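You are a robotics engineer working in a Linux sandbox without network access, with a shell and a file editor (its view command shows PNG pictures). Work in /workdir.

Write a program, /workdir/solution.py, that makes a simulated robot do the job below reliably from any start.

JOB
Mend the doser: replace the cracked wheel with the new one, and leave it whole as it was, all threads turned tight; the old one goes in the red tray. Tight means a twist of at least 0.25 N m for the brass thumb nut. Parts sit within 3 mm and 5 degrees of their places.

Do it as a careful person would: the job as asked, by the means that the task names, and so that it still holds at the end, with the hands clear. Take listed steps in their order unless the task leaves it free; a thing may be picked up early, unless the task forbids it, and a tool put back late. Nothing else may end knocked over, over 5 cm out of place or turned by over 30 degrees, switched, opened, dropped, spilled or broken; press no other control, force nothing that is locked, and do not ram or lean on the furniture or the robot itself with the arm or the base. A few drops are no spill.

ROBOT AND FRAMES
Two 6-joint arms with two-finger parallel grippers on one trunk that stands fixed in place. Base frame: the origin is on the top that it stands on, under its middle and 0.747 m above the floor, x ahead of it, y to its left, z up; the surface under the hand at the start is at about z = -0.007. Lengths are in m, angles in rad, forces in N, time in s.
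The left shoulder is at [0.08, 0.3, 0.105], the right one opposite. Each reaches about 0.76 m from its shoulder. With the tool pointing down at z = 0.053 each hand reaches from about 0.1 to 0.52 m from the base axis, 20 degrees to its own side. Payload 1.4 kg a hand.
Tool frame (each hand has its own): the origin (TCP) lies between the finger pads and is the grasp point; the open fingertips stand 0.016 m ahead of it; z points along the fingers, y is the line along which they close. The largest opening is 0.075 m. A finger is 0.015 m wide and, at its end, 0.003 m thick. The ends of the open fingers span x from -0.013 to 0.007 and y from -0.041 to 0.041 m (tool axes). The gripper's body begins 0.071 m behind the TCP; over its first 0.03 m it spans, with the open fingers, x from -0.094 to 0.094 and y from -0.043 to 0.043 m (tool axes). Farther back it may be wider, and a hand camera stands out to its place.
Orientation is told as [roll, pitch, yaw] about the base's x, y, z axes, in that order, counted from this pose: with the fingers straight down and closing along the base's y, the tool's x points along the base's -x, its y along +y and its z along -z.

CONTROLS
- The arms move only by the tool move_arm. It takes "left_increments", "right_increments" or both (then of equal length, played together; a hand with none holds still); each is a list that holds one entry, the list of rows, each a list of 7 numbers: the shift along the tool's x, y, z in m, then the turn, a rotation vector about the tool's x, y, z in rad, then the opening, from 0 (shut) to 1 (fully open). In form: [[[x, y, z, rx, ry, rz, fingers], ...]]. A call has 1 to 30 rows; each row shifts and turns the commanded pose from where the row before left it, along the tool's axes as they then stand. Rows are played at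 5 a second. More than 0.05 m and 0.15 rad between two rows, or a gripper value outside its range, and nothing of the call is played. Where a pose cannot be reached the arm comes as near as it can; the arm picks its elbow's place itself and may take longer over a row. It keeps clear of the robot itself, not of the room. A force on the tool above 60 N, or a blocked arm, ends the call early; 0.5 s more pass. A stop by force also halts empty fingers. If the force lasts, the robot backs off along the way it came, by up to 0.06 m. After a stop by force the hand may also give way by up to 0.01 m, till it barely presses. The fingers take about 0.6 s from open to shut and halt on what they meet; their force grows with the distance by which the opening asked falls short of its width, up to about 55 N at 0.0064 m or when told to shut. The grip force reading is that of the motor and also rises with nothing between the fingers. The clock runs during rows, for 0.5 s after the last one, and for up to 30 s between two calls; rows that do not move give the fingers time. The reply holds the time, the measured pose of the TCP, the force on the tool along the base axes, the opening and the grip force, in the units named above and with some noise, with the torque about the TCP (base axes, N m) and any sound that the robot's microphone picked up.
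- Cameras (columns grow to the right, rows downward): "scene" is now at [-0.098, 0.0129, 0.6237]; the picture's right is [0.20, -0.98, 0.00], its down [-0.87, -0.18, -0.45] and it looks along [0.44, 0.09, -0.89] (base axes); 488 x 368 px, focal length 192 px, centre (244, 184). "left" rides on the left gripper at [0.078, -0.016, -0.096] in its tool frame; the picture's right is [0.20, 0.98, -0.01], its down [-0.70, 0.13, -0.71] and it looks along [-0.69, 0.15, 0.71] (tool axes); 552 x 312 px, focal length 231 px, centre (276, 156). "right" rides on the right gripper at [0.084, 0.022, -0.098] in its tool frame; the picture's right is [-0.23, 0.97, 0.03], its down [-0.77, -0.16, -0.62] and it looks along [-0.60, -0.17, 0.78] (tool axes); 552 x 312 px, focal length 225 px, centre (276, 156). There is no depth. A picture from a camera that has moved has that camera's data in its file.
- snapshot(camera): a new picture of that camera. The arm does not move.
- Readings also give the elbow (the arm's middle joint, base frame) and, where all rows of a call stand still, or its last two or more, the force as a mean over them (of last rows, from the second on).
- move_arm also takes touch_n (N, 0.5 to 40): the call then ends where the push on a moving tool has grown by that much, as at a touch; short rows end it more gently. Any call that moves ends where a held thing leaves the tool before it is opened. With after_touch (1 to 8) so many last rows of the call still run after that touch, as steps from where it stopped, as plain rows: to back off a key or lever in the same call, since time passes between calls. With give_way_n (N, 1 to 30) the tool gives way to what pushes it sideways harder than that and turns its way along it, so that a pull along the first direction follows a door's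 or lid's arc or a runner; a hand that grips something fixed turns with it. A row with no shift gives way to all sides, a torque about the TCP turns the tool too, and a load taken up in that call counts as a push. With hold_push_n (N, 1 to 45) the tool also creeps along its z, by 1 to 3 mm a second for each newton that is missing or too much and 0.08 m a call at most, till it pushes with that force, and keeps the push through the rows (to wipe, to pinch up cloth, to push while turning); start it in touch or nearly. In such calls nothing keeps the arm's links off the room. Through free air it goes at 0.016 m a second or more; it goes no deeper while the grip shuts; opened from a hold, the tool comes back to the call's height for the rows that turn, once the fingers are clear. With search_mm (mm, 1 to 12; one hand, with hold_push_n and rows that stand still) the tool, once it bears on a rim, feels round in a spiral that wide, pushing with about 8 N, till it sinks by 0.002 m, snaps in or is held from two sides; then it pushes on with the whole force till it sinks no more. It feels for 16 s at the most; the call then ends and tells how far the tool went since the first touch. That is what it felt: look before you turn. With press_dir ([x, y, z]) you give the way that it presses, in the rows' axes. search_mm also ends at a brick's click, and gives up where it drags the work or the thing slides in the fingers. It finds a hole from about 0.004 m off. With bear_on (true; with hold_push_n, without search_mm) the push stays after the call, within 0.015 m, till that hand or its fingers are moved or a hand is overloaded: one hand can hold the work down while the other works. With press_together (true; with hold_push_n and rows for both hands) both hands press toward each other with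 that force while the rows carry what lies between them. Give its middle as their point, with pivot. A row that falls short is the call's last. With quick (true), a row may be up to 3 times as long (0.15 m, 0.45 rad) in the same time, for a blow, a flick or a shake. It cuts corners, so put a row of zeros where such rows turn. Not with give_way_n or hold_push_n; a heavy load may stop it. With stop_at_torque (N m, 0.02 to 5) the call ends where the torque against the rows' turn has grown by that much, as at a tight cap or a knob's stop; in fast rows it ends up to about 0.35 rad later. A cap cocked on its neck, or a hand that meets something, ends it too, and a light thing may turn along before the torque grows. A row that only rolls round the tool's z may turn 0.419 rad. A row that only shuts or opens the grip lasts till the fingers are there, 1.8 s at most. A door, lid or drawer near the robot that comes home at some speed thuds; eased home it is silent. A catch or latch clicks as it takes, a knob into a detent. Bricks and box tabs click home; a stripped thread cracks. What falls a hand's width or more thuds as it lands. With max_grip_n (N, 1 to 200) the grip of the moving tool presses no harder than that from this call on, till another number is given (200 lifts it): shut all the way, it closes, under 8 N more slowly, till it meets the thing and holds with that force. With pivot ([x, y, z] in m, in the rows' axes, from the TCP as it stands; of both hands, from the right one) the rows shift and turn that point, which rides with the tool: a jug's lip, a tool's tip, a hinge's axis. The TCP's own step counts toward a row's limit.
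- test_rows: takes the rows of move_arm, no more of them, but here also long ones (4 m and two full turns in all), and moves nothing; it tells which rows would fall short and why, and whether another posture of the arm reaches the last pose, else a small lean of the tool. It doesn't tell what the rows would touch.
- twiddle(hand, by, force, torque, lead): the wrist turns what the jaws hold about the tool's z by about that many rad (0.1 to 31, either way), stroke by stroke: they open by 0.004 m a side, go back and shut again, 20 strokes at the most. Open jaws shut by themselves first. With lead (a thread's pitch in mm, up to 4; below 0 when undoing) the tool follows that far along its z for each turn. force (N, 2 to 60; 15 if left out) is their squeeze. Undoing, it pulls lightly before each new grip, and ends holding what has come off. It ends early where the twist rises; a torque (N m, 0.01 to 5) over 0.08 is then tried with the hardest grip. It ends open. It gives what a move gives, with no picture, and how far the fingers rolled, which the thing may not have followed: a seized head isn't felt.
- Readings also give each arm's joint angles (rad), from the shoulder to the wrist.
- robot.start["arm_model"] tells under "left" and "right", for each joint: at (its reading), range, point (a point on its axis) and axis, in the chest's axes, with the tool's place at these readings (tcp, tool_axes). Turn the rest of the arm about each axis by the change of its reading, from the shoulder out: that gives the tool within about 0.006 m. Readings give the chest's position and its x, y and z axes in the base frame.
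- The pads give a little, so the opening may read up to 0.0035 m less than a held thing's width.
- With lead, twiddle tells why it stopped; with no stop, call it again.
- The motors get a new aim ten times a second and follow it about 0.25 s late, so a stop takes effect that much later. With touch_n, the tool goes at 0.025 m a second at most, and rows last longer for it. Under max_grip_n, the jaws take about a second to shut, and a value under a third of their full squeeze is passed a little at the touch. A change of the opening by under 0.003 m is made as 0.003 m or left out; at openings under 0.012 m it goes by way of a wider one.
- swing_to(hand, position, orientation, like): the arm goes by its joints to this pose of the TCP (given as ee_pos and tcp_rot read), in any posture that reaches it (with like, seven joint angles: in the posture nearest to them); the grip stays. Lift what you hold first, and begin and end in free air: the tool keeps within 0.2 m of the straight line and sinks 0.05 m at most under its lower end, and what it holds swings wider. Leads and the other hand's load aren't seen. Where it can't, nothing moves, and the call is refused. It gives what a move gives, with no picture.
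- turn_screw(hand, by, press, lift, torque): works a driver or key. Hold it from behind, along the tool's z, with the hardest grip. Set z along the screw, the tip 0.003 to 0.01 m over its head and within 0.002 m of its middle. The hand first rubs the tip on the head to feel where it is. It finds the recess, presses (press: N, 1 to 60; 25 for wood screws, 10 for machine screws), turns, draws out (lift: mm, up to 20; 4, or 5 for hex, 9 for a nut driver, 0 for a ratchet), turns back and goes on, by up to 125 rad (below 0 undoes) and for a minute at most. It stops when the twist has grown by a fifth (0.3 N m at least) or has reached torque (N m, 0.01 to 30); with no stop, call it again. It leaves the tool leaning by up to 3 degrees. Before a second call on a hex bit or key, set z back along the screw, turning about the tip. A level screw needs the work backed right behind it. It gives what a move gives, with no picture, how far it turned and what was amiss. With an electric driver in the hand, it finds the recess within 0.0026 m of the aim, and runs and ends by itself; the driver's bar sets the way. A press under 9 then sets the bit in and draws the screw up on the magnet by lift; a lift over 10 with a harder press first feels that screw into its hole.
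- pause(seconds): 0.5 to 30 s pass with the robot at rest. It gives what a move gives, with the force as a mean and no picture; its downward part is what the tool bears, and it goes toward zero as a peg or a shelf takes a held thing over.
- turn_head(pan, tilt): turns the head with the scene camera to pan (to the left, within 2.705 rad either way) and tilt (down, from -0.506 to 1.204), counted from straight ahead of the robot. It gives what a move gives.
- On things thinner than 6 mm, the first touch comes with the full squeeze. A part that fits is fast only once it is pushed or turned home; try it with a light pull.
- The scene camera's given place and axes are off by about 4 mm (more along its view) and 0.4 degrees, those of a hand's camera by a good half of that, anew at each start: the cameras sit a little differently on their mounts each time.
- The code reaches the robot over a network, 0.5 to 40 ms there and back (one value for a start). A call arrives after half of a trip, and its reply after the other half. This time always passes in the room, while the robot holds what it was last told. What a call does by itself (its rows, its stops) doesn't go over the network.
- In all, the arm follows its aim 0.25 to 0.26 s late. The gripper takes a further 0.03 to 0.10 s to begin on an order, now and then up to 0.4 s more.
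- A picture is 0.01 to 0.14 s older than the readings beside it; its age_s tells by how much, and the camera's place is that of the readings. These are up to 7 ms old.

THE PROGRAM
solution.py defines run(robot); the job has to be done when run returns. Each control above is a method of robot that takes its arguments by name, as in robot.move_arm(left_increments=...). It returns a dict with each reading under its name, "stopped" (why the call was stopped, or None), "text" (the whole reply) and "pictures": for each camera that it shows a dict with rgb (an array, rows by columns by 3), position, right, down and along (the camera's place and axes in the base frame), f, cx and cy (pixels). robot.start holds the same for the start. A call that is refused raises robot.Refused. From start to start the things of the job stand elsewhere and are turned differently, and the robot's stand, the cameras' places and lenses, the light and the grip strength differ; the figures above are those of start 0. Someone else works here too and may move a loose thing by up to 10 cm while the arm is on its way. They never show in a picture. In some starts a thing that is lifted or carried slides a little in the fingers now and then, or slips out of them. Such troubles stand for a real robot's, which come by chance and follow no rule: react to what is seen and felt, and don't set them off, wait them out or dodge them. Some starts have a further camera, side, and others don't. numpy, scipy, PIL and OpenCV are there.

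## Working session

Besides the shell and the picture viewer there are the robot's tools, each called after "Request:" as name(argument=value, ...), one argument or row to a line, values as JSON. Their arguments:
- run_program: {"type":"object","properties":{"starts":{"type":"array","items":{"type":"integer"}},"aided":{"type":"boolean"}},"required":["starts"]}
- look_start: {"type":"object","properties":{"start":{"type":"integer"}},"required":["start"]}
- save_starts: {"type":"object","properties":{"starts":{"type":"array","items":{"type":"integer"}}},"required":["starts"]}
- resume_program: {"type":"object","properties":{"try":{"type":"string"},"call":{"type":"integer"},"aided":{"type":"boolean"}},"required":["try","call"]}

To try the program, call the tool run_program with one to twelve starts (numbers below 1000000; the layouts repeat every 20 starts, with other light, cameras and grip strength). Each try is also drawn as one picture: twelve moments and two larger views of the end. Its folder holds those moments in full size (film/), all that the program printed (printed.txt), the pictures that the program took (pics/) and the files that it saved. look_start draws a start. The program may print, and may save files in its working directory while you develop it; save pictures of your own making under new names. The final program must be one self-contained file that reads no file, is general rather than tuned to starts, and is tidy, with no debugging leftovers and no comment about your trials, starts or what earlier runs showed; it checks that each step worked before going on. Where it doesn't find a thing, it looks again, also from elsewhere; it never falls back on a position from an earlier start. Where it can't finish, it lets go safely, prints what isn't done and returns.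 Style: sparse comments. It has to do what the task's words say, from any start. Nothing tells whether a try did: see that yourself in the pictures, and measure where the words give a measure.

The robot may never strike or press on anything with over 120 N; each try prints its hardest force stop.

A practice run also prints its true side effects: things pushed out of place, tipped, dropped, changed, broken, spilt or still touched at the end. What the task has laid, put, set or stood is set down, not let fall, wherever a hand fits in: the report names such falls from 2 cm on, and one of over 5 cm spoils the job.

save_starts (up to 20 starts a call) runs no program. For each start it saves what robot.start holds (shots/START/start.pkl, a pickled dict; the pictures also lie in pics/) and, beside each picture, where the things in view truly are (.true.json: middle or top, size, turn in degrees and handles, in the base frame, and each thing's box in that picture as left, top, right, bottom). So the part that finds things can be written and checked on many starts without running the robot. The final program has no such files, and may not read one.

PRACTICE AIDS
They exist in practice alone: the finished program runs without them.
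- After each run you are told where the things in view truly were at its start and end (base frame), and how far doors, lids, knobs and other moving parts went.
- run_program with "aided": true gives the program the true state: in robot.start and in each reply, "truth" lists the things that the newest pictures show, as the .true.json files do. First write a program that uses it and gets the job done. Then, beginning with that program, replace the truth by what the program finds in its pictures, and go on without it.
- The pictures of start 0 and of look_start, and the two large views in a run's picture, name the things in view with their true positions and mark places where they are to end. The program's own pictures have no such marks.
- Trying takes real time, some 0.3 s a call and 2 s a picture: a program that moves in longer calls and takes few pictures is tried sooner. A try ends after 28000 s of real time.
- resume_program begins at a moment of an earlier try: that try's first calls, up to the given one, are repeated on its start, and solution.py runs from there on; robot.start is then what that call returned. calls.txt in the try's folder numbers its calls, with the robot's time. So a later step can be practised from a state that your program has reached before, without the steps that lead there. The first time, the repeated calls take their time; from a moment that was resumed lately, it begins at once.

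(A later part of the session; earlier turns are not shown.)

```bash
cd /workdir; cat src/a_base.py src/b_vision.py src/c_shapes.py
```

```text
"""Replaces the doser's cracked wheel, guided by the hand cameras."""
import copy
from collections import namedtuple
from itertools import product

import cv2
import numpy as np
from scipy import ndimage
from scipy.linalg import block_diag
from scipy.spatial.transform import Rotation

MM = 1e-3
UP = np.array([0.0, 0.0, 1.0])
Record = namedtuple("Record", "arm q seen unit weight")


class Failed(Exception):
    """A step that could not be done."""


# ---------------------------------------------------------------- poses

def rot(v):
    angle = np.sqrt(v[0] ** 2 + v[1] ** 2 + v[2] ** 2)
    if angle < 1e-12:
        return np.eye(3)
    x, y, z = np.asarray(v) / angle
    k = np.array([[0, -z, y], [z, 0, -x], [-y, x, 0]])
    return np.eye(3) + np.sin(angle) * k + (1 - np.cos(angle)) * k @ k


def rotvec(R):
    v = np.array([R[2, 1] - R[1, 2], R[0, 2] - R[2, 0], R[1, 0] - R[0, 1]]) / 2
    sin, cos = np.linalg.norm(v), (np.trace(R) - 1) / 2
    if cos < -0.9:
        return Rotation.from_matrix(R).as_rotvec()
    return v * (np.arctan2(sin, cos) / sin) if sin > 1e-9 else v


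def pose(p=(0, 0, 0), turn=(0, 0, 0)):
    T = np.eye(4)
    T[:3, :3], T[:3, 3] = rot(turn), p
    return T


def inv(T):
    out = np.eye(4)
    out[:3, :3], out[:3, 3] = T[:3, :3].T, -T[:3, 3] @ T[:3, :3]
    return out


def apply(T, points):
    return np.asarray(points) @ T[:3, :3].T + T[:3, 3]


def nudged(T, shift=(0, 0, 0), turn=(0, 0, 0)):
    """T shifted, and turned about its own origin, both in the outer axes."""
    out = T.copy()
    out[:3, :3] = rot(turn) @ T[:3, :3]
    out[:3, 3] += shift
    return out


def raised(T, dz):
    return nudged(T, UP * dz)


def gap(A, B):
    """The shift and turn that nudge A onto B."""
    return np.r_[B[:3, 3] - A[:3, 3], rotvec(B[:3, :3] @ A[:3, :3].T)]


def between(A, B, share):
    d = gap(A, B) * share
    return nudged(A, d[:3], d[3:])


def heading(v):
    return np.arctan2(v[1], v[0])


def direction(angle):
    return np.array([np.cos(angle), np.sin(angle), 0.0])


def wrap(angle, period=2 * np.pi):
    return (angle + period / 2) % period - period / 2


def norm(v):
    return float(np.linalg.norm(v))


def is_upright(T):
    return bool(T[2, 2] > 0.9)


def lean(hand):
    """How far the fingers point away from straight down."""
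    return float(np.arccos(np.clip(-hand[2, 2], -1, 1)))


def tool_pose(p, yaw, pitch=0.0):
    """Fingers down, the camera looking along yaw; pitch swings the fingertips forward."""
    T = pose(p, UP * yaw) @ pose(turn=(0, -pitch, 0))
    return T @ np.diag([-1.0, 1, -1, 1])


def jacobian(f, x, step=1e-6):
    y = f(x)
    return y, np.stack([(f(x + step * e) - y) / step for e in np.eye(len(x))], axis=1)


class Chain:
    """Kinematics of one arm."""
    JOINTS = [0, 1, 3, 4, 5, 6]

    def __init__(self, start, side):
        model, chest = start["arm_model"][side], np.array(start["chest position"])
        self.at = np.array(model["at"])[self.JOINTS]
        self.low, self.high = np.array(model["range"])[self.JOINTS].T
        self.points = np.array(model["point"])[self.JOINTS] + chest
        axes = np.array(model["axis"])[self.JOINTS]
        self.axes = axes / np.linalg.norm(axes, axis=1, keepdims=True)
        turn = Rotation.from_matrix(np.array(model["tool_axes"]).T).as_rotvec()
        self.tool = pose(np.array(model["tcp"]) + chest, turn)
        self.base = self.points[0]
        self.cross = np.array([np.cross(np.eye(3), a) for a in self.axes])
        self.square = self.cross @ self.cross

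    def links(self, q):
        d = (q - self.at)[:, None, None]
        steps = np.tile(np.eye(4), (6, 1, 1))
        steps[:, :3, :3] += np.sin(d) * self.cross + (1 - np.cos(d)) * self.square
        steps[:, :3, 3] = self.points - (steps[:, :3, :3] @ self.points[:, :, None])[:, :, 0]
        for i in range(1, 6):
            steps[i] = steps[i - 1] @ steps[i]
        return steps

    def fk(self, q):
        return self.links(q)[5] @ self.tool

    def motion(self, q):
        """The tool's pose and its rate of change with each joint."""
        links = self.links(q)
        T = links[5] @ self.tool
        axes = (links[:, :3, :3] @ self.axes[:, :, None])[:, :, 0]
        points = (links[:, :3, :3] @ self.points[:, :, None])[:, :, 0] + links[:, :3, 3]
        return T, np.vstack([np.cross(axes, T[:3, 3] - points).T, axes.T])

    def ik(self, T, q):
        for _ in range(25):
            now, J = self.motion(q)
            error = gap(now, T)
            if np.abs(error).max() < 1e-5:
                return q
            step = np.linalg.solve(J.T @ J + 1e-6 * np.eye(6), J.T @ error)
            q = q + step * min(1.0, 0.6 / np.abs(step).max())
        return None


# ---------------------------------------------------------------- shapes and pictures

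def circle(x, y, z, radius, count, arc=(0, 2 * np.pi)):
    a = arc[0] + (np.arange(count) + 0.5) * (arc[1] - arc[0]) / count
    cos, sin = np.cos(a), np.sin(a)
    return np.c_[x + radius * cos, y + radius * sin, 0 * a + z, -sin, cos, 0 * a]


def polyline(corners, counts):
    corners, marks = np.array(corners, float), []
    for a, b, count in zip(corners, corners[1:], counts):
        along = (np.arange(count)[:, None] + 0.5) / count
        marks.append(np.c_[a + along * (b - a), np.tile((b - a) / norm(b - a), (count, 1))])
    return np.vstack(marks)


class Shape:
    """What a picture shows of a rigid thing, in mm.

    marks are points on sharp edges with their tangents; rims are marks that show only from
    their left. drums and blocks are upright cylinders (x, y, radius, bottom, top) that hide
    things. Drums also show their sides; blocks do not hide what lies within them.
    """

    def __init__(self, marks=(), drums=(), blocks=(), rims=()):
        self.marks = np.vstack([*marks, *rims])
        self.rim = np.arange(len(self.marks)) >= sum(map(len, marks))
        self.drums = np.array(drums, float).reshape(-1, 5)
        self.blocks = np.array(blocks, float).reshape(-1, 5)
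        self.solids = np.vstack([self.drums, self.blocks])

    def __add__(self, other):
        return Shape([shape.marks[~shape.rim] for shape in (self, other)], [*self.drums, *other.drums],
                     [*self.blocks, *other.blocks], [shape.marks[shape.rim] for shape in (self, other)])

    def __mul__(self, scale):
        return self.at(0, 0, 0, scale)

    def at(self, x, y, z, scale=1.0):
        marks, shift = self.marks * np.repeat([scale, 1], 3) + [x, y, z, 0, 0, 0], [x, y, 0, z, z]
        return Shape([marks[~self.rim]], self.drums * scale + shift, self.blocks * scale + shift, [marks[self.rim]])

    def outline(self, eye):
        marks = [self.marks[~self.rim | (np.cross(self.marks[:, 3:], eye - self.marks[:, :3])[:, 2] > 0)]]
        for x, y, radius, bottom, top in self.drums:
            toward = eye[:2] - [x, y]
            for turn in np.array([-1, 1]) * np.arccos(min(radius / norm(toward), 1)):
                u, v = [x, y] + radius * direction(heading(toward) + turn)[:2]
                marks.append(polyline([(u, v, bottom), (u, v, top)], [5]))
        marks = np.vstack(marks)
        return marks[:, :3], marks[:, 3:]

    def hides(self, points, eye):
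        rays, skin = eye - points, 0.2 * MM
        x, y, radius, bottom, top = self.solids.T[:, :, None]
        ends = [np.clip((z - points[:, 2]) / (rays[:, 2] + 1e-9), 0, 1) for z in (bottom + skin, top - skin)]
        enter, leave = np.minimum(*ends), np.maximum(*ends)
        dx, dy = points[:, 0] - x, points[:, 1] - y
        nearest = -(dx * rays[:, 0] + dy * rays[:, 1]) / (rays[:, 0] ** 2 + rays[:, 1] ** 2 + 1e-12)
        t = np.clip(nearest, enter, leave)
        inside = np.hypot(dx + t * rays[:, 0], dy + t * rays[:, 1]) < radius - skin
        within = (np.hypot(dx, dy) < radius - skin) & (enter == 0)
        within[:len(self.drums)] = False
        return (inside & ~within & (leave > enter)).any(axis=0)


class View:
    """One picture with the pose T of its camera."""
    BINS = 12

    def __init__(self, picture, T):
        self.rgb, self.T = np.asarray(picture["rgb"], np.uint8), T
        self.f, self.centre = picture["f"], np.array([picture["cx"], picture["cy"]]) - 0.5
        self.image = cv2.GaussianBlur(self.rgb.astype(np.float32), (0, 0), 0.7)
        self.height, self.width = self.rgb.shape[:2]
        self.free = np.ones((self.height, self.width), bool)
        self.grain = float(np.median(np.linalg.norm(np.diff(self.image[::4], axis=1), axis=2)))
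        self.maps = None

    def project(self, points):
        local = apply(inv(self.T), points)
        return local[..., :2] / np.maximum(local[..., 2:], 1e-4) * self.f + self.centre

    def on_level(self, uv, z):
        uv = np.asarray(uv, float)
        rays = np.concatenate([(uv - self.centre) / self.f, np.ones_like(uv[..., :1])], -1) @ self.T[:3, :3].T
        return self.T[:3, 3] + rays * (z - self.T[2, 3]) / np.minimum(rays[..., 2:], -1e-3)

    def pixels(self, uv):
        return (np.clip(uv[..., 1] + 0.5, 0, self.height - 1).astype(int),
                np.clip(uv[..., 0] + 0.5, 0, self.width - 1).astype(int))

    def shows(self, points):
        return self.free[self.pixels(self.project(points))]

    def blank_out(self, hulls):
        """Marks the border and these convex bodies as not to be looked at."""
        mask = np.zeros((self.height, self.width), np.uint8)
        for corners in hulls:
            uv = np.clip(self.project(corners), -5000, 5000).round().astype(np.int32)
            cv2.fillConvexPoly(mask, cv2.convexHull(uv), 1)
        mask[[0, -1]] = mask[:, [0, -1]] = 1
        self.free, self.maps = cv2.dilate(mask, np.ones((7, 7), np.uint8)) == 0, None

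    def normals(self, points, tangents):
        uv = self.project(points)
        along = self.project(points + 1e-4 * tangents) - uv
        along /= np.linalg.norm(along, axis=-1, keepdims=True) + 1e-12
        return uv, along[..., ::-1] * [1, -1]

    def edges_near(self, uv, normals, reach):
        """How far along its normal each point's best edge lies, and how much it counts."""
        steps = np.arange(-reach - 1, reach + 1.01, 0.5)
        profile = 0
        for aside in (-1, 0, 1):
            middle = uv + aside * normals[:, ::-1] * [1, -1]
            line = (middle[:, None] + normals[:, None] * steps[:, None]).astype(np.float32)
            profile = profile + cv2.remap(self.image, line, None, cv2.INTER_CUBIC, borderMode=cv2.BORDER_REPLICATE)
        slope = np.linalg.norm(profile[:, 2:] - profile[:, :-2], axis=2) / 3
        before, here, after, steps = slope[:, :-2], slope[:, 1:-1], slope[:, 2:], steps[2:-2]
        floor = 1.2 + 1.5 * self.grain
        peaks = (here >= after) & (here > before) & (here > floor)
        worth = peaks * np.sqrt(np.minimum(here, 40)) * np.exp(-0.5 * (steps / reach) ** 2)
        best = np.arange(len(uv)), worth.argmax(axis=1)
        bend = np.minimum(before[best] - 2 * here[best] + after[best], -1e-6)
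        offsets = steps[best[1]] + np.clip(0.25 * (before[best] - after[best]) / bend, -0.5, 0.5)
        return offsets, peaks[best] * np.clip(here[best] / floor / 2 - 0.4, 0, 1)

    def edginess(self, uv, normals):
        """How well the picture's edges, widened a little, agree with these."""
        if self.maps is None:
            dy, dx = np.gradient(self.image, axis=(0, 1))
            xx, yy, xy = (dx * dx).sum(2), (dy * dy).sum(2), (dx * dy).sum(2)
            angle = np.arctan2(2 * xy, xx - yy) / 2
            strength = np.sqrt(xx + yy)
            ridge = (strength / (cv2.dilate(strength, np.ones((3, 3))) + 1e-6)) ** 2
            strength = np.clip((strength - 1.5 * self.grain - 1) / 8, 0, 1) * ridge * self.free
            maps = []
            for k in range(self.BINS):
                m = (strength * np.cos(angle - k * np.pi / self.BINS) ** 12).astype(np.float32)
                m = cv2.GaussianBlur(cv2.dilate(m, np.ones((3, 3))), (0, 0), 1.0)
                maps.append((m - cv2.blur(m, (25, 25)) - 0.1) * self.free)
            self.maps = np.array(maps, np.float32)
        bins = np.round(np.arctan2(normals[..., 1], normals[..., 0]) / np.pi * self.BINS).astype(int)
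        return self.maps[(bins % self.BINS, *self.pixels(uv))]

    def visible(self, shape, T, others=(), whole=False):
        eye = apply(inv(T), self.T[:3, 3])
        points, tangents = shape.outline(eye)
        seen = ~shape.hides(points, eye)
        points, tangents = apply(T, points), tangents @ T[:3, :3].T
        for other, where in others:
            seen &= ~other.hides(apply(inv(where), points), apply(inv(where), self.T[:3, 3]))
        seen &= whole | self.shows(points)
        return points[seen], tangents[seen]

    def rates(self, points, normals, origin):
        """Pixels along the normals for a unit nudge of a body about its origin."""
        local = apply(inv(self.T), points)
        depth = local[:, 2:]
        push = np.c_[normals, -(normals * local[:, :2] / depth).sum(axis=1)] * self.f / depth @ self.T[:3, :3].T
        return np.c_[push, np.cross(points - origin, push)]


class Sighting:
    """A shape's pose T fitted to the edges of one picture.

    The columns of spread are nudges of guess, each as large as its expected error.
    """
    NOISE = 1.0

    def __init__(self, view, shape, guess, spread, others=(), x=None, reaches=(4, 3, 3, 2, 2, 2)):
        self.view, self.T, self.count, self.support, self.score = view, guess, 0, 0.0, -np.inf
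        x = np.zeros(spread.shape[1]) if x is None else x
        for reach in reaches:
            self.T = nudged(guess, *np.split(spread @ x, 2))
            points, tangents = view.visible(shape, self.T, others)
            if len(points) < 8:
                return
            uv, normals = view.normals(points, tangents)
            offsets, found = view.edges_near(uv, normals, reach)
            rates = view.rates(points, normals, self.T[:3, 3])
            J, step, misses = rates @ spread, 0 * x, offsets
            for width in (reach / 2, reach / 3, reach / 4):
                weights = found / (1 + (misses / width) ** 2) / self.NOISE ** 2
                step = np.linalg.solve(J.T * weights @ J + np.eye(len(x)), J.T * weights @ offsets - x)
                misses = offsets - J @ step
            x = x + step
        self.T = nudged(guess, *np.split(spread @ x, 2))
        self.information = rates.T * weights @ rates
        self.count, self.surprise = len(points), norm(x)
        self.support = float(np.mean(found * np.exp(-(misses / 0.8) ** 2)))
        self.score = (self.support - 0.25) * self.count - 0.5 * self.surprise ** 2


def scan(view, shape, guess, spread, others, count, budget):
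    """The best few cells, with their scores, of a grid over the likely poses around guess."""
    points, tangents = view.visible(shape, guess, others, whole=True)
    skip = 1 + len(points) // 140
    points, tangents = points[::skip], tangents[::skip]
    normals = view.normals(points, tangents)[1]
    J = (view.rates(points, normals, guess[:3, 3]) @ spread)[view.shows(points)]
    if len(J) < 8:
        return []
    sizes, axes = np.linalg.svd(J / np.sqrt(len(J)), full_matrices=False)[1:]
    pitch = 1.6
    while np.prod(2 * np.floor(3 * sizes / pitch - 0.5).clip(0) + 1) > budget:
        pitch *= 1.1
    ranges = [np.arange(-n, n + 1) for n in np.floor(3 * sizes / pitch - 0.5).clip(0)]
    cells = np.stack(np.meshgrid(*ranges), -1).reshape(-1, len(sizes))
    xs = cells * pitch / np.maximum(sizes, 1e-6) @ axes
    likely = (xs ** 2).sum(axis=1) < 12
    cells, xs, scores = cells[likely], xs[likely], []
    for nudges in np.array_split(xs @ spread.T, 1 + len(xs) // 500):
        turns = Rotation.from_rotvec(nudges[:, 3:]).as_matrix().transpose(0, 2, 1)
        moved = (points - guess[:3, 3]) @ turns + (guess[:3, 3] + nudges[:, :3])[:, None]
        scores.append(view.edginess(view.project(moved), normals).sum(axis=1))
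    scores, best = np.concatenate(scores) * skip - 0.5 * (xs ** 2).sum(axis=1), []
    while len(best) < count and scores.max() > -np.inf:
        k = scores.argmax()
        best.append((scores[k], xs[k]))
        scores[np.abs(cells - cells[k]).max(axis=1) <= 1] = -np.inf
    return best


def locate(view, shape, guess, spread, others=()):
    starts = [None] + [x for _, x in scan(view, shape, guess, spread, others, 3, 20000) if x.any()]
    return max((Sighting(view, shape, guess, spread, others, x) for x in starts), key=lambda fit: fit.score)


def best_fits(view, shape, guesses, spread, others):
    """The best sighting around any of these guesses, in a list that is empty if none of them shows."""
    tries = [(*best, guess) for guess in guesses for best in scan(view, shape, guess, spread, others, 3, 2500)]
    tries.sort(key=lambda entry: -entry[0])
    fits = [Sighting(view, shape, guess, spread, others, x, (6, 5, 4, 3, 3, 2, 2)) for _, x, guess in tries[:6]]
    return sorted(fits, key=lambda fit: -fit.score)[:1]


FINGER_BACK = [(6.9, 2.7, 16.1), (7.6, 7.5, -12.4), (6.6, 24.5, -51.4), (6.6, 25.4, -61)]
FINGER_FACE = [(5.7, 0.3, 16.8), (-6.7, -0.3, 12.7), (-55, 2.5, -42)]
FINGER_ROOT = [(7, 0, -64), (7, 26, -64), (-76, 0, -66), (-76, 26, -66)]
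PALM = [(x, y, z) for x in (-94, 9) for y in (-48, 48) for z in (-62, -104)]
WRIST = np.vstack([circle(-42, 0, z, 50, 12)[:, :3] for z in range(-260, -104, 26)])
TIP, WIDEST = 16 * MM, 75 * MM
STUD_Y, STUD_TOP, SPINDLE_TOP, HOPPER_X = 74, 88, 101.2, 39.8


def finger_shape(width, eye):
    """The fingers' outline in the tool's axes."""
    marks = []
    for side in (-1, 1):
        lines = [polyline(FINGER_BACK, [10, 14, 4]), polyline([(6, 0.9, 16.6), (6.6, 2.1, 16.3)], [3])]
        if width / 2 - side * eye[1] > 3 * MM:
            lines.append(polyline(FINGER_FACE, [3, 16]))
        marks.append((np.vstack(lines) + [0, width / 2 / MM, 0, 0, 0, 0]) * [1, side, 1, 1, side, 1])
    return Shape(marks) * MM


def hand_hulls(width):
    """The gripper as convex bodies in the tool's axes."""
    knee = [FINGER_BACK[1], (7.6, 0, -12.4), (-29, 0, -12.4), (-29, 7.5, -12.4)]
    pieces = [FINGER_BACK[:1] + FINGER_FACE[:2] + knee, knee + FINGER_BACK[2:] + FINGER_ROOT]
    fingers = [(np.array(p) * MM + [0, width / 2, 0]) * [1, side, 1] for p in pieces for side in (-1, 1)]
    return fingers + [np.array(PALM) * MM]


def diamond(z, density=1):
    """The outline of the housing and its cover, counter-clockwise."""
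    middle, end = 59, 13.7
    a = np.arcsin((middle - end) / STUD_Y)
    flank = polyline([middle * direction(a) + [0, 0, z], end * direction(a) + [0, STUD_Y, z]], [11 * density])
    half = np.vstack([circle(0, 0, z, middle, 16 * density, (-a, a)), flank, flank * [-1, 1, 1, 1, -1, 1],
                      circle(0, STUD_Y, z, end, 7 * density, (a, np.pi - a))])
    return np.vstack([half, half * [-1, -1, 1, -1, -1, 1]])


def rounded_box(z, x, y, corner):
    x, y = x - corner, y - corner
    quarter = np.vstack([polyline([(x + corner, 0, z), (x + corner, y, z)], [7]),
                         circle(x, y, z, corner, 2, (0, np.pi / 2)),
                         polyline([(x, y + corner, z), (0, y + corner, z)], [7])])
    return np.vstack([quarter * [a, b, 1, a, b, 1] for a in (-1, 1) for b in (-1, 1)])


STUD = Shape([circle(0, 0, STUD_TOP, 1.6, 4)], [(0, 0, 3, 71, 85)])
SPINDLE = Shape([circle(0, 0, SPINDLE_TOP, 2.8, 8)], blocks=[(0, 0, 4, 54, 99)])
HOUSING = Shape(
    [polyline([(x, y * 92.3, 4.3) for x, y in ((-55.2, -1), (-55.2, 1), (64.8, 1), (64.8, -1), (-55.2, -1))],
              [28, 18, 28, 18]),
     diamond(42.6), diamond(65.7), circle(0, 0, 65.5, 51.2, 60), circle(-37, 0, 54, 9.6, 14)],
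    blocks=[(0, STUD_Y * k, 59 - 45.3 * abs(k), 42.6, 65.5) for k in np.linspace(-1, 1, 9)]
    + [(0, y, 10, 4, 43) for y in (-62, 62)])
DISC = Shape(
    [circle(0, 0, 11, 50, 56), circle(0, 0, 0, 50, 40), circle(0, 0, 30.6, 11.15, 22), circle(0, 0, 30.6, 4.7, 12)],
    [(0, 0, 11.15, 11, 30.6), (0, 0, 50, 0, 11)])
WHEEL = DISC + Shape([circle(*(37 * direction(k * np.pi / 3))[:2], 11, 9.5, 14) for k in range(6)])
HOPPER = Shape([circle(0, 0, 51.9, 18.4, 32), circle(0, 0, 47.85, 19.45, 16), circle(0, 0, 24.8, 18.8, 20)],
               [(0, 0, 18.8, 24.8, 47.85)], [(0, 0, 18.4, 47.85, 51.9)]).at(HOPPER_X, 0, 0)
COVER = Shape([circle(0, 0, 4.5, 11.8, 20)], rims=[diamond(4.5, 2), diamond(0, 2) * [1, 1, 1, -1, -1, 1]]) + HOPPER
NUT = Shape([circle(0, 0, 14.6, 11.75, 32), circle(0, 0, 5.45, 11.85, 22), circle(0, 0, 14.6, 2.9, 10),
             circle(0, 0, 5.45, 7, 14), circle(0, 0, 0, 7, 18), circle(0, 0, 0, 2.9, 10)],
            [(0, 0, 11.85, 5.45, 14.6), (0, 0, 7, 0, 5.45)])
KNOB = Shape([circle(0, 0, 23.2, 12.25, 32), circle(0, 0, 19.35, 14.75, 32), circle(0, 0, 0.1, 14.75, 32),
              circle(0, 0, 0.1, 4.8, 14)],
             [(0, 0, 15.1, 1, 18.4)], [(0, 0, 12.25, 18.4, 23.2), (0, 0, 13.4, 18.4, 21.3)])
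TRAY = Shape([rounded_box(24, 79.7, 74.7, 12), rounded_box(0.5, 77, 72, 10)],
             blocks=[(x, y, 55, 0, 25) for x in (-22, 22) for y in (-17, 17)]
             + [(x, y, 22, 0, 25) for x in (-56, 56) for y in (-51, 51)])
```

```bash
cd /workdir; cat src/d_arm.py src/e_scene.py
```

```text
# ---------------------------------------------------------------- arms

def shifted(twists, start, end):
    """Twists about the point start, told about the point end."""
    return np.vstack([twists[:3] + np.cross(twists[3:].T, end - start).T, twists[3:]])


def eased(count):
    t = np.arange(1, count + 1) / count
    return t * t * (3 - 2 * t)


class Arm:
    """One arm with its camera, and a model of how far the hand is from its readings.

    errors: six joint offsets, three sags, the foot's shift and tilt, the hand's shift and turn.
    """
    BAND = np.array([6.5, 11, 9, 8.5, 8.5, 7.5]) * MM
    STIFFNESS = np.array([80, 80, 80, 10, 10, 10])
    PLAY = np.array([1.8, 0.5, 0, 1.1, 1.4, 0.7]) * MM
    USUAL = np.array([3, 4, -3, 0, 0, 0, -15, 0, 0, 1.5, 0, -3, 0, -15, -0.9, 0, -0.3, 0, 0, 0]) * MM
    SPREAD = np.diag([10, 12, 12, 55, 35, 45, 25, 25, 25, 3, 3, 3, 5, 7, 0.7, 0.6, 0.7, 3, 3, 3]) * MM
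    SPREAD[[9, 11], 3] = np.array([0.21, -0.07]) * SPREAD[3, 3]

    def __init__(self, robot, side):
        self.robot, self.side, self.chain = robot, side, Chain(robot.start, side)
        self.errors, self.gain, self.q, self.heard = self.USUAL, np.ones(6), self.chain.at, ""
        self.read(robot.start, np.zeros(6))
        self.opening, self.command, self.stopped = self.width, self.q, None
        self.rest, self.bad_postures = self.q, []
        picture = robot.start["pictures"].get(side) or robot.snapshot(camera=side)["pictures"][side]
        axes = np.array([picture["right"], picture["down"], picture["along"]]).T
        self.mount = inv(self.told) @ pose(picture["position"], Rotation.from_matrix(axes).as_rotvec())
        self.first_view = HandView(picture, self)

    def call(self, control, **arguments):
        reply = getattr(self.robot, control)(**arguments)
        self.heard += "".join(line for line in reply["text"].splitlines() if line.startswith("heard"))
        return reply

    def read(self, reply, ways):
        def get(name):
            return np.array(reply[f"{self.side}_{name}"], float)

        turn = Rotation.from_euler("xyz", get("tcp_rot")).as_rotvec()
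        self.told = pose(get("ee_pos"), turn) @ np.diag([-1.0, 1, -1, 1])
        coarse = get("joint angles")[Chain.JOINTS]
        motors = self.chain.ik(self.told, coarse)
        motors = coarse if motors is None else motors
        self.q = np.clip(self.q - 10 * ways, motors - self.PLAY, motors + self.PLAY)
        self.width, self.force, self.torque = float(get("gripper_width")), get("force"), get("wrist_torque")

    def frames(self):
        e = self.errors
        return pose(e[9:12], [e[12], e[13], 0]), pose(e[14:17], e[17:])

    def bend(self, q):
        return self.errors[:6] + np.r_[0, self.errors[6:9] * self.chain.motion(q)[1][2, 1:4], 0, 0]

    def hand(self, q=None):
        q = self.q if q is None else q
        foot, tool = self.frames()
        return foot @ self.chain.fk(q + self.bend(q)) @ tool

    def hand_rates(self, q):
        """How the hand's pose changes with each of the errors."""
        T, J = self.chain.motion(q + self.errors[:6])
        foot = shifted(np.eye(6), np.zeros(3), T[:3, 3])[:, :5]
        return np.c_[J, J[:, 1:4] * J[2, 1:4], foot, np.kron(np.eye(2), T[:3, :3])]

    def bearing(self, p):
        return heading(p[:2] - self.chain.base[:2])

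    def margin(self, q):
        """How far the joints are from their ends, and the camera from folding onto the forearm."""
        if q is None:
            return -1.0
        return min(*(q - self.chain.low), *(self.chain.high - q), 1.51 + 0.12 * abs(q[5]) - q[3] - self.errors[3])

    def joints(self, T, seed=None):
        """The joint angles that bring the hand to T, or None."""
        if seed is None:
            bearing = self.bearing(T[:3, 3])
            seed = np.array([bearing, 0.2, 1.4, 1.4, np.pi / 2, wrap(heading(-T[:3, 0]) - bearing)])
            seed[[0, 5]] *= np.sign(self.chain.axes[[0, 5], 2])
        foot, tool = self.frames()
        q = self.chain.ik(inv(foot) @ T @ inv(tool), seed)
        if q is not None:
            q = q - self.bend(q - self.errors[:6])
        return q if self.margin(q) > 0.025 else None

    def reach(self, T, seed=None):
        """Joint angles for T, with the hand leaning outward as far as it has to."""
        axis = np.cross(direction(self.bearing(T[:3, 3])), UP)
        for angle in np.linspace(0, 1.05, 29) ** 1.4:
            q = self.joints(nudged(T, turn=axis * angle), seed)
            if q is not None:
                return q
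        raise Failed(f"the {self.side} arm cannot reach {T[:3, 3].round(2)}")

    def play(self, path, openings=None, free=True, push=0.0, **options):
        """Follows joint angles. Each command leads by what friction and a downward push hold back."""
        openings = np.broadcast_to(self.opening if openings is None else openings, len(path))
        q, ways, rows, T = self.q, np.zeros(6), [], self.chain.fk(self.command)
        for goal, opening in zip(path, openings):
            moves = (np.abs(goal - q) > 0.9 * MM) | (ways * (goal - q) > 0)
            ways, q = np.where(moves, np.sign(goal - q), ways), np.where(moves, goal, q)
            command = q + ways * self.BAND - push * self.chain.motion(q)[1][2] / self.STIFFNESS
            command = np.clip(command, self.chain.low + 0.01, self.chain.high - 0.01)
            step = inv(T) @ self.chain.fk(command)
            T = T @ step
            rows.append([*step[:3, 3], *rotvec(step[:3, :3]), np.clip(opening / WIDEST, 0, 1)])
        for batch in np.array_split(np.round(rows, 7), 1 + (len(rows) - 1) // 30):
            if (np.linalg.norm(batch[:, :6].reshape(-1, 2, 3), axis=2) > [0.049, 0.148]).any():
                options["quick"] = True
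            reply = self.call("move_arm", **{f"{self.side}_increments": [batch.tolist()]}, **options)
            self.stopped = reply["stopped"] or ("out of reach" if "out of reach" in reply["text"] else None)
            if self.stopped:
                break
        self.read(reply, ways)
        self.opening, self.command = openings[-1], self.q if self.stopped else command
        if self.stopped:
            self.gain = np.ones(6)
            if free or "left the tool" in self.stopped:
                raise Failed(f"the {self.side} arm was stopped: {self.stopped}")
        elif free:
            # The robot does not tell its commanded pose; where the free arm comes to rest does.
            command = command + self.gain * (self.q - q) * np.abs(ways)
            self.command = np.clip(command, self.q - 2 * self.BAND, self.q + 2 * self.BAND)
            self.gain = np.maximum(self.gain / (1 + self.gain * np.abs(ways)), 0.25)

    def swing(self, *goals, opening=None):
        """Moves through joint angles, easing in and out."""
        knots = np.array([self.q, *goals])
        steps = [max(norm(gap(self.hand(a), self.hand(b))[:3]) / 0.035, np.abs(a - b)[[0, 4, 5]].sum() / 0.24,
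                     np.abs(a - b).max() / 0.2, 1e-3) for a, b in zip(knots, knots[1:])]
        ends = np.cumsum([0, *steps])
        times = eased(int(ends[-1]) + 2) * ends[-1]
        self.play(np.array([np.interp(times, ends, angles) for angles in knots.T]).T, opening)

    def follow(self, poses, openings=None, **options):
        path = [self.q]
        for T in poses:
            path.append(self.reach(T, path[-1]))
        self.play(path[1:], openings, **options)

    def line(self, goal, pace=10 * MM, opening=None, **options):
        start = self.hand()
        d = gap(start, goal)
        count = int(max(norm(d[:3]) / pace, norm(d[3:]) / 0.09)) + 1
        self.follow([between(start, goal, share) for share in eased(count)], opening, **options)

    def grip(self, opening):
        self.play([self.q, self.q], [self.opening, opening], free=opening > 0)

    def wait(self):
        self.read(self.call("pause", seconds=0.5), np.zeros(6))

    def body(self, width):
        """Points all over the hand and its camera, in the tool's axes."""
        camera = apply(self.mount, [(x, y, z) for x in (-0.026, 0.026) for y in (-0.026, 0.026) for z in (-0.034, 0.004)])
        shares = np.linspace(0, 1, 7)[:, None, None, None]
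        points = np.vstack([(hull * shares + hull[:, None] * (1 - shares)).reshape(-1, 3)
                            for hull in hand_hulls(width) + [camera]])
        cells = points // np.where(points[:, 2:] > -0.02, 4 * MM, 12 * MM)
        return np.vstack([points[np.unique(np.c_[cells, points[:, 2] > -0.02], axis=0, return_index=True)[1]], WRIST * MM])

    def look(self):
        return HandView(self.call("snapshot", camera=self.side)["pictures"][self.side], self)

    def preview(self, width, load=()):
        """A view for trying out what the camera would see with this opening and load."""
        view = copy.copy(self.first_view)
        view.width_read = width
        return view.place(load)

    def find_mount(self, views):
        """Places the camera on its bracket by where the fingers appear."""
        shifts = np.stack(np.meshgrid(*[np.arange(-9, 10) * MM] * 3), -1).reshape(-1, 3)
        nominal, scores, outlines = self.mount, 0, []
        for view in views:
            view.T = nominal
            view.blank_out([])
            outlines.append(finger_shape(view.width_read, nominal[:3, 3]).outline(nominal[:3, 3]))
            uv = view.project(outlines[-1][0] - shifts[:, None])
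            scores = scores + view.edginess(uv, view.normals(*outlines[-1])[1]).sum(axis=1)
        prior = np.diag(np.repeat([2.5 * MM, 0.003], 3) ** -2.0)
        x = np.r_[shifts[scores.argmax()], 0, 0, 0]
        for reach in (6, 4, 3, 2, 2, 2):
            H, b = prior.copy(), -prior @ x
            for view, (points, tangents) in zip(views, outlines):
                view.T = nudged(nominal, x[:3], x[3:])
                uv, normals = view.normals(points, tangents)
                offsets, found = view.edges_near(uv, normals, reach)
                weights = found * view.shows(points) / (1 + (5 * offsets / reach) ** 2)
                J = -view.rates(points, normals, view.T[:3, 3])
                H, b = H + J.T * weights @ J, b + J.T * weights @ offsets
            x = x + np.linalg.solve(H, b)
        self.mount = nudged(nominal, x[:3], x[3:])
        for view in views:
            view.place()


class HandView(View):
    def __init__(self, picture, arm):
        super().__init__(picture, None)
        self.arm, self.q, self.width_read = arm, arm.q, arm.width
        self.place()

    def place(self, load=()):
        self.hand = self.arm.hand(self.q)
        self.T = self.hand @ self.arm.mount
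        self.blank_out([apply(self.hand, hull) for hull in [*hand_hulls(self.width_read), *load]])
        return self


# ---------------------------------------------------------------- finding things

CELL = 5 * MM
TINTS = {
    "orange": lambda red, yellow, light: (red > 0.33) & (red < 1.2) & (yellow > 0.1),
    "red": lambda red, yellow, light: (red > 0.4) & (yellow < 0.7 * red),
    "yellow": lambda red, yellow, light: (yellow > 0.6) & (yellow > 1.5 * red) & (red > -0.05),
    "brown": lambda red, yellow, light: (red > 0.15) & (red < 0.95) & (yellow > 0.12) & (yellow < 0.3 + red),
    "brass": lambda red, yellow, light: np.clip(1.3 * (red + yellow), 0, 1.2),
    "black": lambda red, yellow, light: light < 0.55,
}


def tinted(view, tint, points):
    rgb = view.image[view.pixels(view.project(points))].clip(0)
    r, g, b = np.moveaxis(np.log(rgb + 12), -1, 0)
    light = rgb.max(axis=-1) / np.median(view.image[::4, ::4][view.free[::4, ::4]].max(axis=1))
    return TINTS[tint](r - g, g - b, light) * view.shows(points)


def smooth_regions(view, points):
    """For each point, the number of the picture's edgeless region that it lies in (or 0), and its colour."""
    image = np.log(cv2.GaussianBlur(view.image, (0, 0), 1.3) + 25)
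    slope = np.sqrt(sum((d ** 2).sum(axis=2) for d in np.gradient(image, axis=(0, 1))))
    smooth = (slope < 0.012 + 1.5 * np.median(slope[view.free])) & view.free
    pixels = view.pixels(view.project(points))
    return ndimage.label(ndimage.binary_erosion(smooth, np.ones((3, 3))))[0][pixels], image[pixels]


def depth_in(cells):
    return ndimage.distance_transform_edt(cells) * CELL


def level_grid(middle, reach, pitch, z):
    steps = np.arange(-reach, reach, pitch)
    return np.stack(np.meshgrid(middle[0] + steps, middle[1] + steps, [z], indexing="ij"), -1)[:, :, 0]


def loose(xy=0.0, z=0.0, tilt=0.0, yaw=0.0):
    return np.diag([xy, xy, z, tilt, tilt, yaw])


def joined(*spreads):
    return np.linalg.cholesky(sum(s @ s.T for s in spreads) + 1e-12 * np.eye(6))


class Thing:
    """Has a patch (x, z, radius) of one tint, and looks the same every period of yaw (0: any yaw)."""

    def __init__(self, name, shape, tint, patch, period):
        self.name, self.shape, self.tint, self.period = name, shape, tint, period
        self.patch = np.array(patch, float)
        self.radius, self.height = np.hypot(*shape.marks[:, :2].T).max(), shape.marks[:, 2].max()
        self.T, self.seated, self.upset, self.mistaken = None, False, False, []
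        self.proof = 0.42 if shape is COVER else 0.6


class Part(Thing):
    """A part of the doser, gripped at handle (x, z, width), that goes over a pin (y, top) down to z."""

    def __init__(self, name, shape, tint, patch, period, handle, pin, z):
        super().__init__(name, shape, tint, patch, period)
        self.handle, self.width = np.array([handle[0], 0, handle[1]]), handle[2]
        self.seat, self.depth, self.seated = np.array([0, pin[0], z]), pin[1] - z, True


class Scene:
    """Where things are. Every sighting of the doser also refines the arms' errors."""

    def __init__(self, arms):
        self.arms, self.records = arms, []
        self.doser, self.unit, self.table = None, 1.04 * MM, -5 * MM
        self.basis = block_diag(np.diag([0.1, 0.1, 6 * MM, 1, 0.04]), *[Arm.SPREAD] * len(arms))
        self.x, self.doubt = np.zeros(len(self.basis)), self.basis
        self.old, self.new = [
            Part(name, WHEEL, tint, (0, 11, 50), np.pi / 3, (0, 29.5, 22.3), (0, SPINDLE_TOP), 53.9)
            for name, tint in (("cracked wheel", "brown"), ("new wheel", "yellow"))]
        self.cover = Part("cover", COVER, "orange", (HOPPER_X, 52, 19), 2 * np.pi, (HOPPER_X, 28.5, 37.6),
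                          (0, SPINDLE_TOP), 65.7)
        self.nuts = [Part(f"{which} thumb nut", NUT, "brass", (0, 11, 13), 0, (0, 18, 23.7), (y, STUD_TOP), 70.2)
                     for which, y in (("left", STUD_Y), ("right", -STUD_Y))]
        self.knob = Part("knob", KNOB, "black", (0, 12, 18), 0, (0, 18.5, 30), (0, SPINDLE_TOP), 86.6)
        self.tray = Thing("red tray", TRAY, "red", (0, 12, 85), np.pi)
        self.parts, self.new.seated = [self.old, self.new, self.cover, *self.nuts, self.knob], False
        self.ground, self.tone = level_grid((0.25, 0), 0.8, CELL, self.table), None
        self.votes = self.room = self.heights = np.zeros(self.ground.shape[:2])

    def size(self, thing):
        return MM if thing is self.tray else self.unit

    def seat(self, part, doser=None):
        return (self.doser if doser is None else doser) @ pose(part.seat * self.unit)

    def bottom(self, part, T):
        return apply(T, part.shape.marks[:, :3] * self.unit)[:, 2].min()

    def nearest_first(self):
        return sorted(self.arms, key=lambda arm: norm(arm.chain.base - self.doser[:3, 3]))

    def lying(self, without=None):
        return [t for t in [self.tray, *self.parts] if t is not without and t.T is not None and not t.seated]

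    def standing(self, without=None):
        """The shapes and poses of the doser and of the things on the table."""
        things = [(thing.shape * self.size(thing), thing.T) for thing in self.lying(without)]
        return [(self.assembly(without) * self.unit, self.doser), *things]

    def obstacles(self, arm, without=None, floor=0.0):
        """A function that tells how far points stay from all that this arm has to keep clear of."""
        # The robot keeps off its trunk by its readings, so the trunk also counts where they put it.
        q = arm.reach(tool_pose((0.08, 0.25 * arm.chain.base[1], 0.03), arm.bearing(UP)))
        dx, dy = (arm.hand(q) - arm.chain.fk(q))[:2, 3]
        posts = [(0, 0, 0.04, 0.065), (-0.01, 0, 0.7, 0.05), (dx, dy, 0.045, 0.07), (dx - 0.01, dy, 0.7, 0.04)]
        for other in self.arms:
            x, y = other.chain.base[:2]
            posts += [(x, y, 0.2, 0.05)] + [(x, y + dy, 0.065, 0.05) for dy in (-0.08, -0.04, 0.04, 0.08)]
            if other is not arm:
                posts += [(*p, 0.6, 0.11) for p in np.linspace((x, y), other.hand(other.rest)[:2, 3], 3)[1:]]
        for shape, T in self.standing(without):
            if T is self.tray.T or T[2, 2] < 0.99 or T[2, 3] > self.table + 0.01:
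                posts += [(*p, 6 * MM) for p in apply(T, shape.marks[:, :3]) if p[2] > self.table + 0.01]
            if T is not self.tray.T:
                posts += list(np.c_[apply(T, shape.solids[:, [0, 1, 4]]), shape.solids[:, 2]])
        posts, heights = np.array(posts), self.table + np.maximum(self.heights, floor)

        def clearance(points):
            x, y, top, radius = posts.T
            beside = np.hypot(points[:, :1] - x, points[:, 1:2] - y) - radius
            i, j, _ = ((points - self.ground[0, 0]) / CELL).round().astype(int).clip(0, len(heights) - 1).T
            return min(np.maximum(beside, points[:, 2:] - top).min(), (points[:, 2] - heights[i, j]).min())

        return clearance

    def map_table(self, views):
        """Finds the bare table and, from what covers it behind the doser, how high the leaflet may stand."""
        self.ground[..., 2] = self.table
        x, y, _ = np.moveaxis(apply(inv(self.doser), self.ground) / self.unit, -1, 0)
        off_plate = np.maximum(abs(x - 5) - 60, abs(y) - 92)
        ring, regions = (off_plate > 8) & (off_plate < 35), [smooth_regions(view, self.ground) for view in views]
        if self.tone is None:
            self.tone = np.median(np.vstack([colours[ring & (labels > 0)] for labels, colours in regions]), axis=0)
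        for view, (labels, colours) in zip(views, regions):
            near = view.shows(self.ground) & (np.linalg.norm(self.ground - view.T[:3, 3], axis=-1) < 0.6)
            cast = colours - self.tone
            alike = near & (np.ptp(cast, axis=-1) < 0.12) & (abs(cast.mean(axis=-1)) < 0.5)
            sizes, agreeing = [np.bincount(labels[cells], minlength=labels.max() + 1) for cells in (near, alike)]
            table = (agreeing > 0.6 * sizes) & (sizes > 600)
            self.votes = self.votes + (table[labels] & (labels > 0) & alike) - 0.24 * near
        labels = ndimage.label(ndimage.binary_opening((self.votes > 0) & (off_plate > 0), iterations=2))[0]
        bare = np.isin(labels, labels[ring & (labels > 0)])
        for thing in self.lying():
            bare |= self.distances(thing.T[:3, 3]) < thing.radius * self.size(thing) + 0.015
        core = depth_in(~bare & (x > 92)) > 0.04
        depth = 0.04 + depth_in(core) - depth_in(~core)
        self.room, self.heights = depth_in(bare), np.minimum(0.1 + 2 * depth, 0.3) * (depth > -0.015)

    def distances(self, point):
        return np.linalg.norm(self.ground[..., :2] - point[:2], axis=-1)

    def assembly(self, without=None):
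        """The doser's shape with the parts that are on it."""
        on = [part for part in self.parts if part.seated and part is not without]
        shape = HOUSING
        for part in [self.cover, *self.nuts, self.knob]:
            if part in on:
                shape += part.shape.at(*part.seat)
            elif part is not self.cover:
                shape += SPINDLE if part is self.knob else STUD.at(0, part.seat[1], 0)
        if self.old in on or self.new in on:
            shape += Shape([circle(0, 0, 84.5, 11.15, 22)], [(0, 0, 11.15, 70, 84.5), (0, 0, 49, 54, 64.5)])
        return shape

    def columns(self, arm):
        return 5 + len(Arm.USUAL) * self.arms.index(arm) + np.arange(len(Arm.USUAL))

    def rates(self, view, origin):
        rates = np.zeros((6, len(self.x)))
        rates[2, 2] = 1
        rates[:, self.columns(view.arm)] = -shifted(view.arm.hand_rates(view.q), view.arm.hand(view.q)[:3, 3], origin)
        return rates

    def doser_rates(self, view):
        rates = self.rates(view, self.doser[:3, 3])
        rates[[0, 1, 5], [0, 1, 3]] = 1
        rates[:3, 4] = apply(view.arm.hand(view.q), view.arm.mount[:3, 3]) - self.doser[:3, 3]
        return rates

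    def jitter(self, view, origin):
        return shifted(loose(0.5 * MM, 0.4 * MM, 0.0025, 0.0025), view.hand[:3, 3], origin)

    def spread(self, view, origin):
        """How far off a thing that stands at a known place may appear."""
        return joined(self.rates(view, origin) @ self.doubt, self.jitter(view, origin))

    def learn(self, sighting):
        view = sighting.view
        if self.doser is None:
            self.doser = self.first = pose([*sighting.T[:2, 3], self.table], UP * heading(sighting.T[:3, 0]))
        jitter = self.jitter(view, sighting.T[:3, 3])
        weight = np.linalg.inv(2 * np.linalg.inv(sighting.information + np.eye(6)) + jitter @ jitter.T)
        self.records.append(Record(view.arm, view.q, inv(view.T) @ sighting.T, self.unit, weight))
        for _ in range(3):
            H, b = np.eye(len(self.x)), -self.x
            for record in self.records:
                seen = record.seen.copy()
                seen[:3, 3] *= self.unit / record.unit
                miss = gap(self.doser, record.arm.hand(record.q) @ record.arm.mount @ seen)
                J, weight = self.doser_rates(record) @ self.basis, record.weight
                if sum(other.arm is record.arm for other in self.records) > 3:
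                    weight = weight / (1 + miss @ weight @ miss / 30)
                H, b = H + J.T @ weight @ J, b + J.T @ weight @ miss
            self.x = self.x + np.linalg.solve(H, b)
            values = self.basis @ self.x
            self.doser = nudged(self.first, values[:3], UP * values[3])
            self.table, self.unit = self.doser[2, 3], 1.04 * MM * np.exp(values[4])
            for arm in self.arms:
                arm.errors = Arm.USUAL + values[self.columns(arm)]
        self.doubt = self.basis @ np.linalg.cholesky(np.linalg.inv(H))

    def sight_doser(self, view, others=(), without=None, slack=2.0):
        spread = joined(self.doser_rates(view) @ self.doubt, slack * self.jitter(view, self.doser[:3, 3]))
        seen = locate(view, self.assembly(without) * self.unit, self.doser, spread, others)
        return seen if seen.support > 0.45 and seen.count > 70 else None

    def patches(self, view, part, middle, reach, height):
        """The places at this height where the picture has most nearly the part's patch of colour."""
        radius = part.patch[2] * self.size(part)
        grid = level_grid(middle, reach, radius / 6, self.table + height)
        patch = tinted(view, part.tint, grid).astype(np.float32)
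        worth = cv2.blur(patch, (11, 11)) - 1.2 * cv2.blur(patch, (25, 25))
        peaks = np.argwhere((worth == ndimage.maximum_filter(worth, 9)) & (worth > 0.2))
        places = []
        for i, j in sorted(peaks, key=lambda at: -worth[tuple(at)]):
            if all(norm(grid[i, j] - place) > radius for place in places):
                places.append(grid[i, j])
        return places[:3 if part.period else 4]

    def search(self, view, part, middle, reach, others=(), tilt=0.0, level=0.0):
        """Sightings of a part that rests at this tilt and level anywhere within reach of middle."""
        shape, (x, z, radius) = part.shape * self.size(part), part.patch * self.size(part)
        shape, tilted, found = shape.at(-x, 0, -z), pose(turn=(0, tilt, 0)), []
        height = level + (-apply(tilted, shape.marks[:, :3])[:, 2].min() if tilt else z)
        period = 2 * np.pi if np.sin(tilt) > 0.1 else part.period
        for place in self.patches(view, part, middle, reach, height):
            spread, ray = self.spread(view, place), place - view.T[:3, 3]
            spread[:3] = np.outer(ray / ray[2], spread[2])
            spread = joined(spread, loose(1.5 * MM + radius / 10, yaw=0.07 * (period > 0)))
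            guesses = [pose(place, UP * yaw) @ tilted for yaw in np.arange(0, max(period, 0.1), np.pi / 12)]
            found += best_fits(view, shape, guesses, spread, others)
        for fit in found:
            fit.T = fit.T @ pose([-x, 0, -z])
        return found

    def search_fallen(self, view, part, middle, reach, others):
        """Sightings of a part that may have landed any way up, on the table or on the doser."""
        if part.period:
            return self.search_propped(view, part, middle, reach, others)
        tilts = (0, np.pi / 2, np.pi) if part is self.knob else (0, 0.73, np.pi / 2, np.pi)
        return [fit for tilt, level in product(tilts, (0, self.nuts[0].seat[2] * self.unit))
                for fit in self.search(view, part, middle, reach, others, tilt, level)]

    def search_propped(self, view, part, middle, reach, others):
        """Sightings of a wheel or cover at any height and slant: first of its round piece, then of the whole."""
        x, z, radius = part.patch * self.unit
        piece, shape = [(s * self.unit).at(-x, 0, -z) for s in (HOPPER if part is self.cover else DISC, part.shape)]
        slants = [tilt * direction(angle) for tilt in np.arange(0.01, 1.6, 0.25)
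                  for angle in np.arange(0, 2 * np.pi, 0.25 / np.sin(tilt))]
        pieces, found = [], []
        for height in np.arange(0.02, 0.115 + z, 0.025):
            for place in self.patches(view, part, middle, reach, height):
                ray = np.r_[place - view.T[:3, 3], 0, 0, 0][:, None]
                spread = joined(ray / ray[2] * 7 * MM, loose(5 * MM, 0, 0.07, 0.07))
                pieces += best_fits(view, piece, [pose(place, slant) for slant in slants], spread, others)
        for fit in sorted(pieces, key=lambda fit: -fit.score)[:4]:
            ray = np.r_[fit.T[:3, 3] - view.T[:3, 3], 0, 0, 0][:, None]
            guesses = [fit.T @ pose(turn=UP * yaw) for yaw in np.arange(0, part.period, np.pi / 12)]
            found += best_fits(view, shape, guesses, joined(0.02 * ray, loose(MM, MM, 0.06, 0.06)), others)
        for fit in found:
            fit.T = fit.T @ pose([-x, 0, -z])
        return found
```

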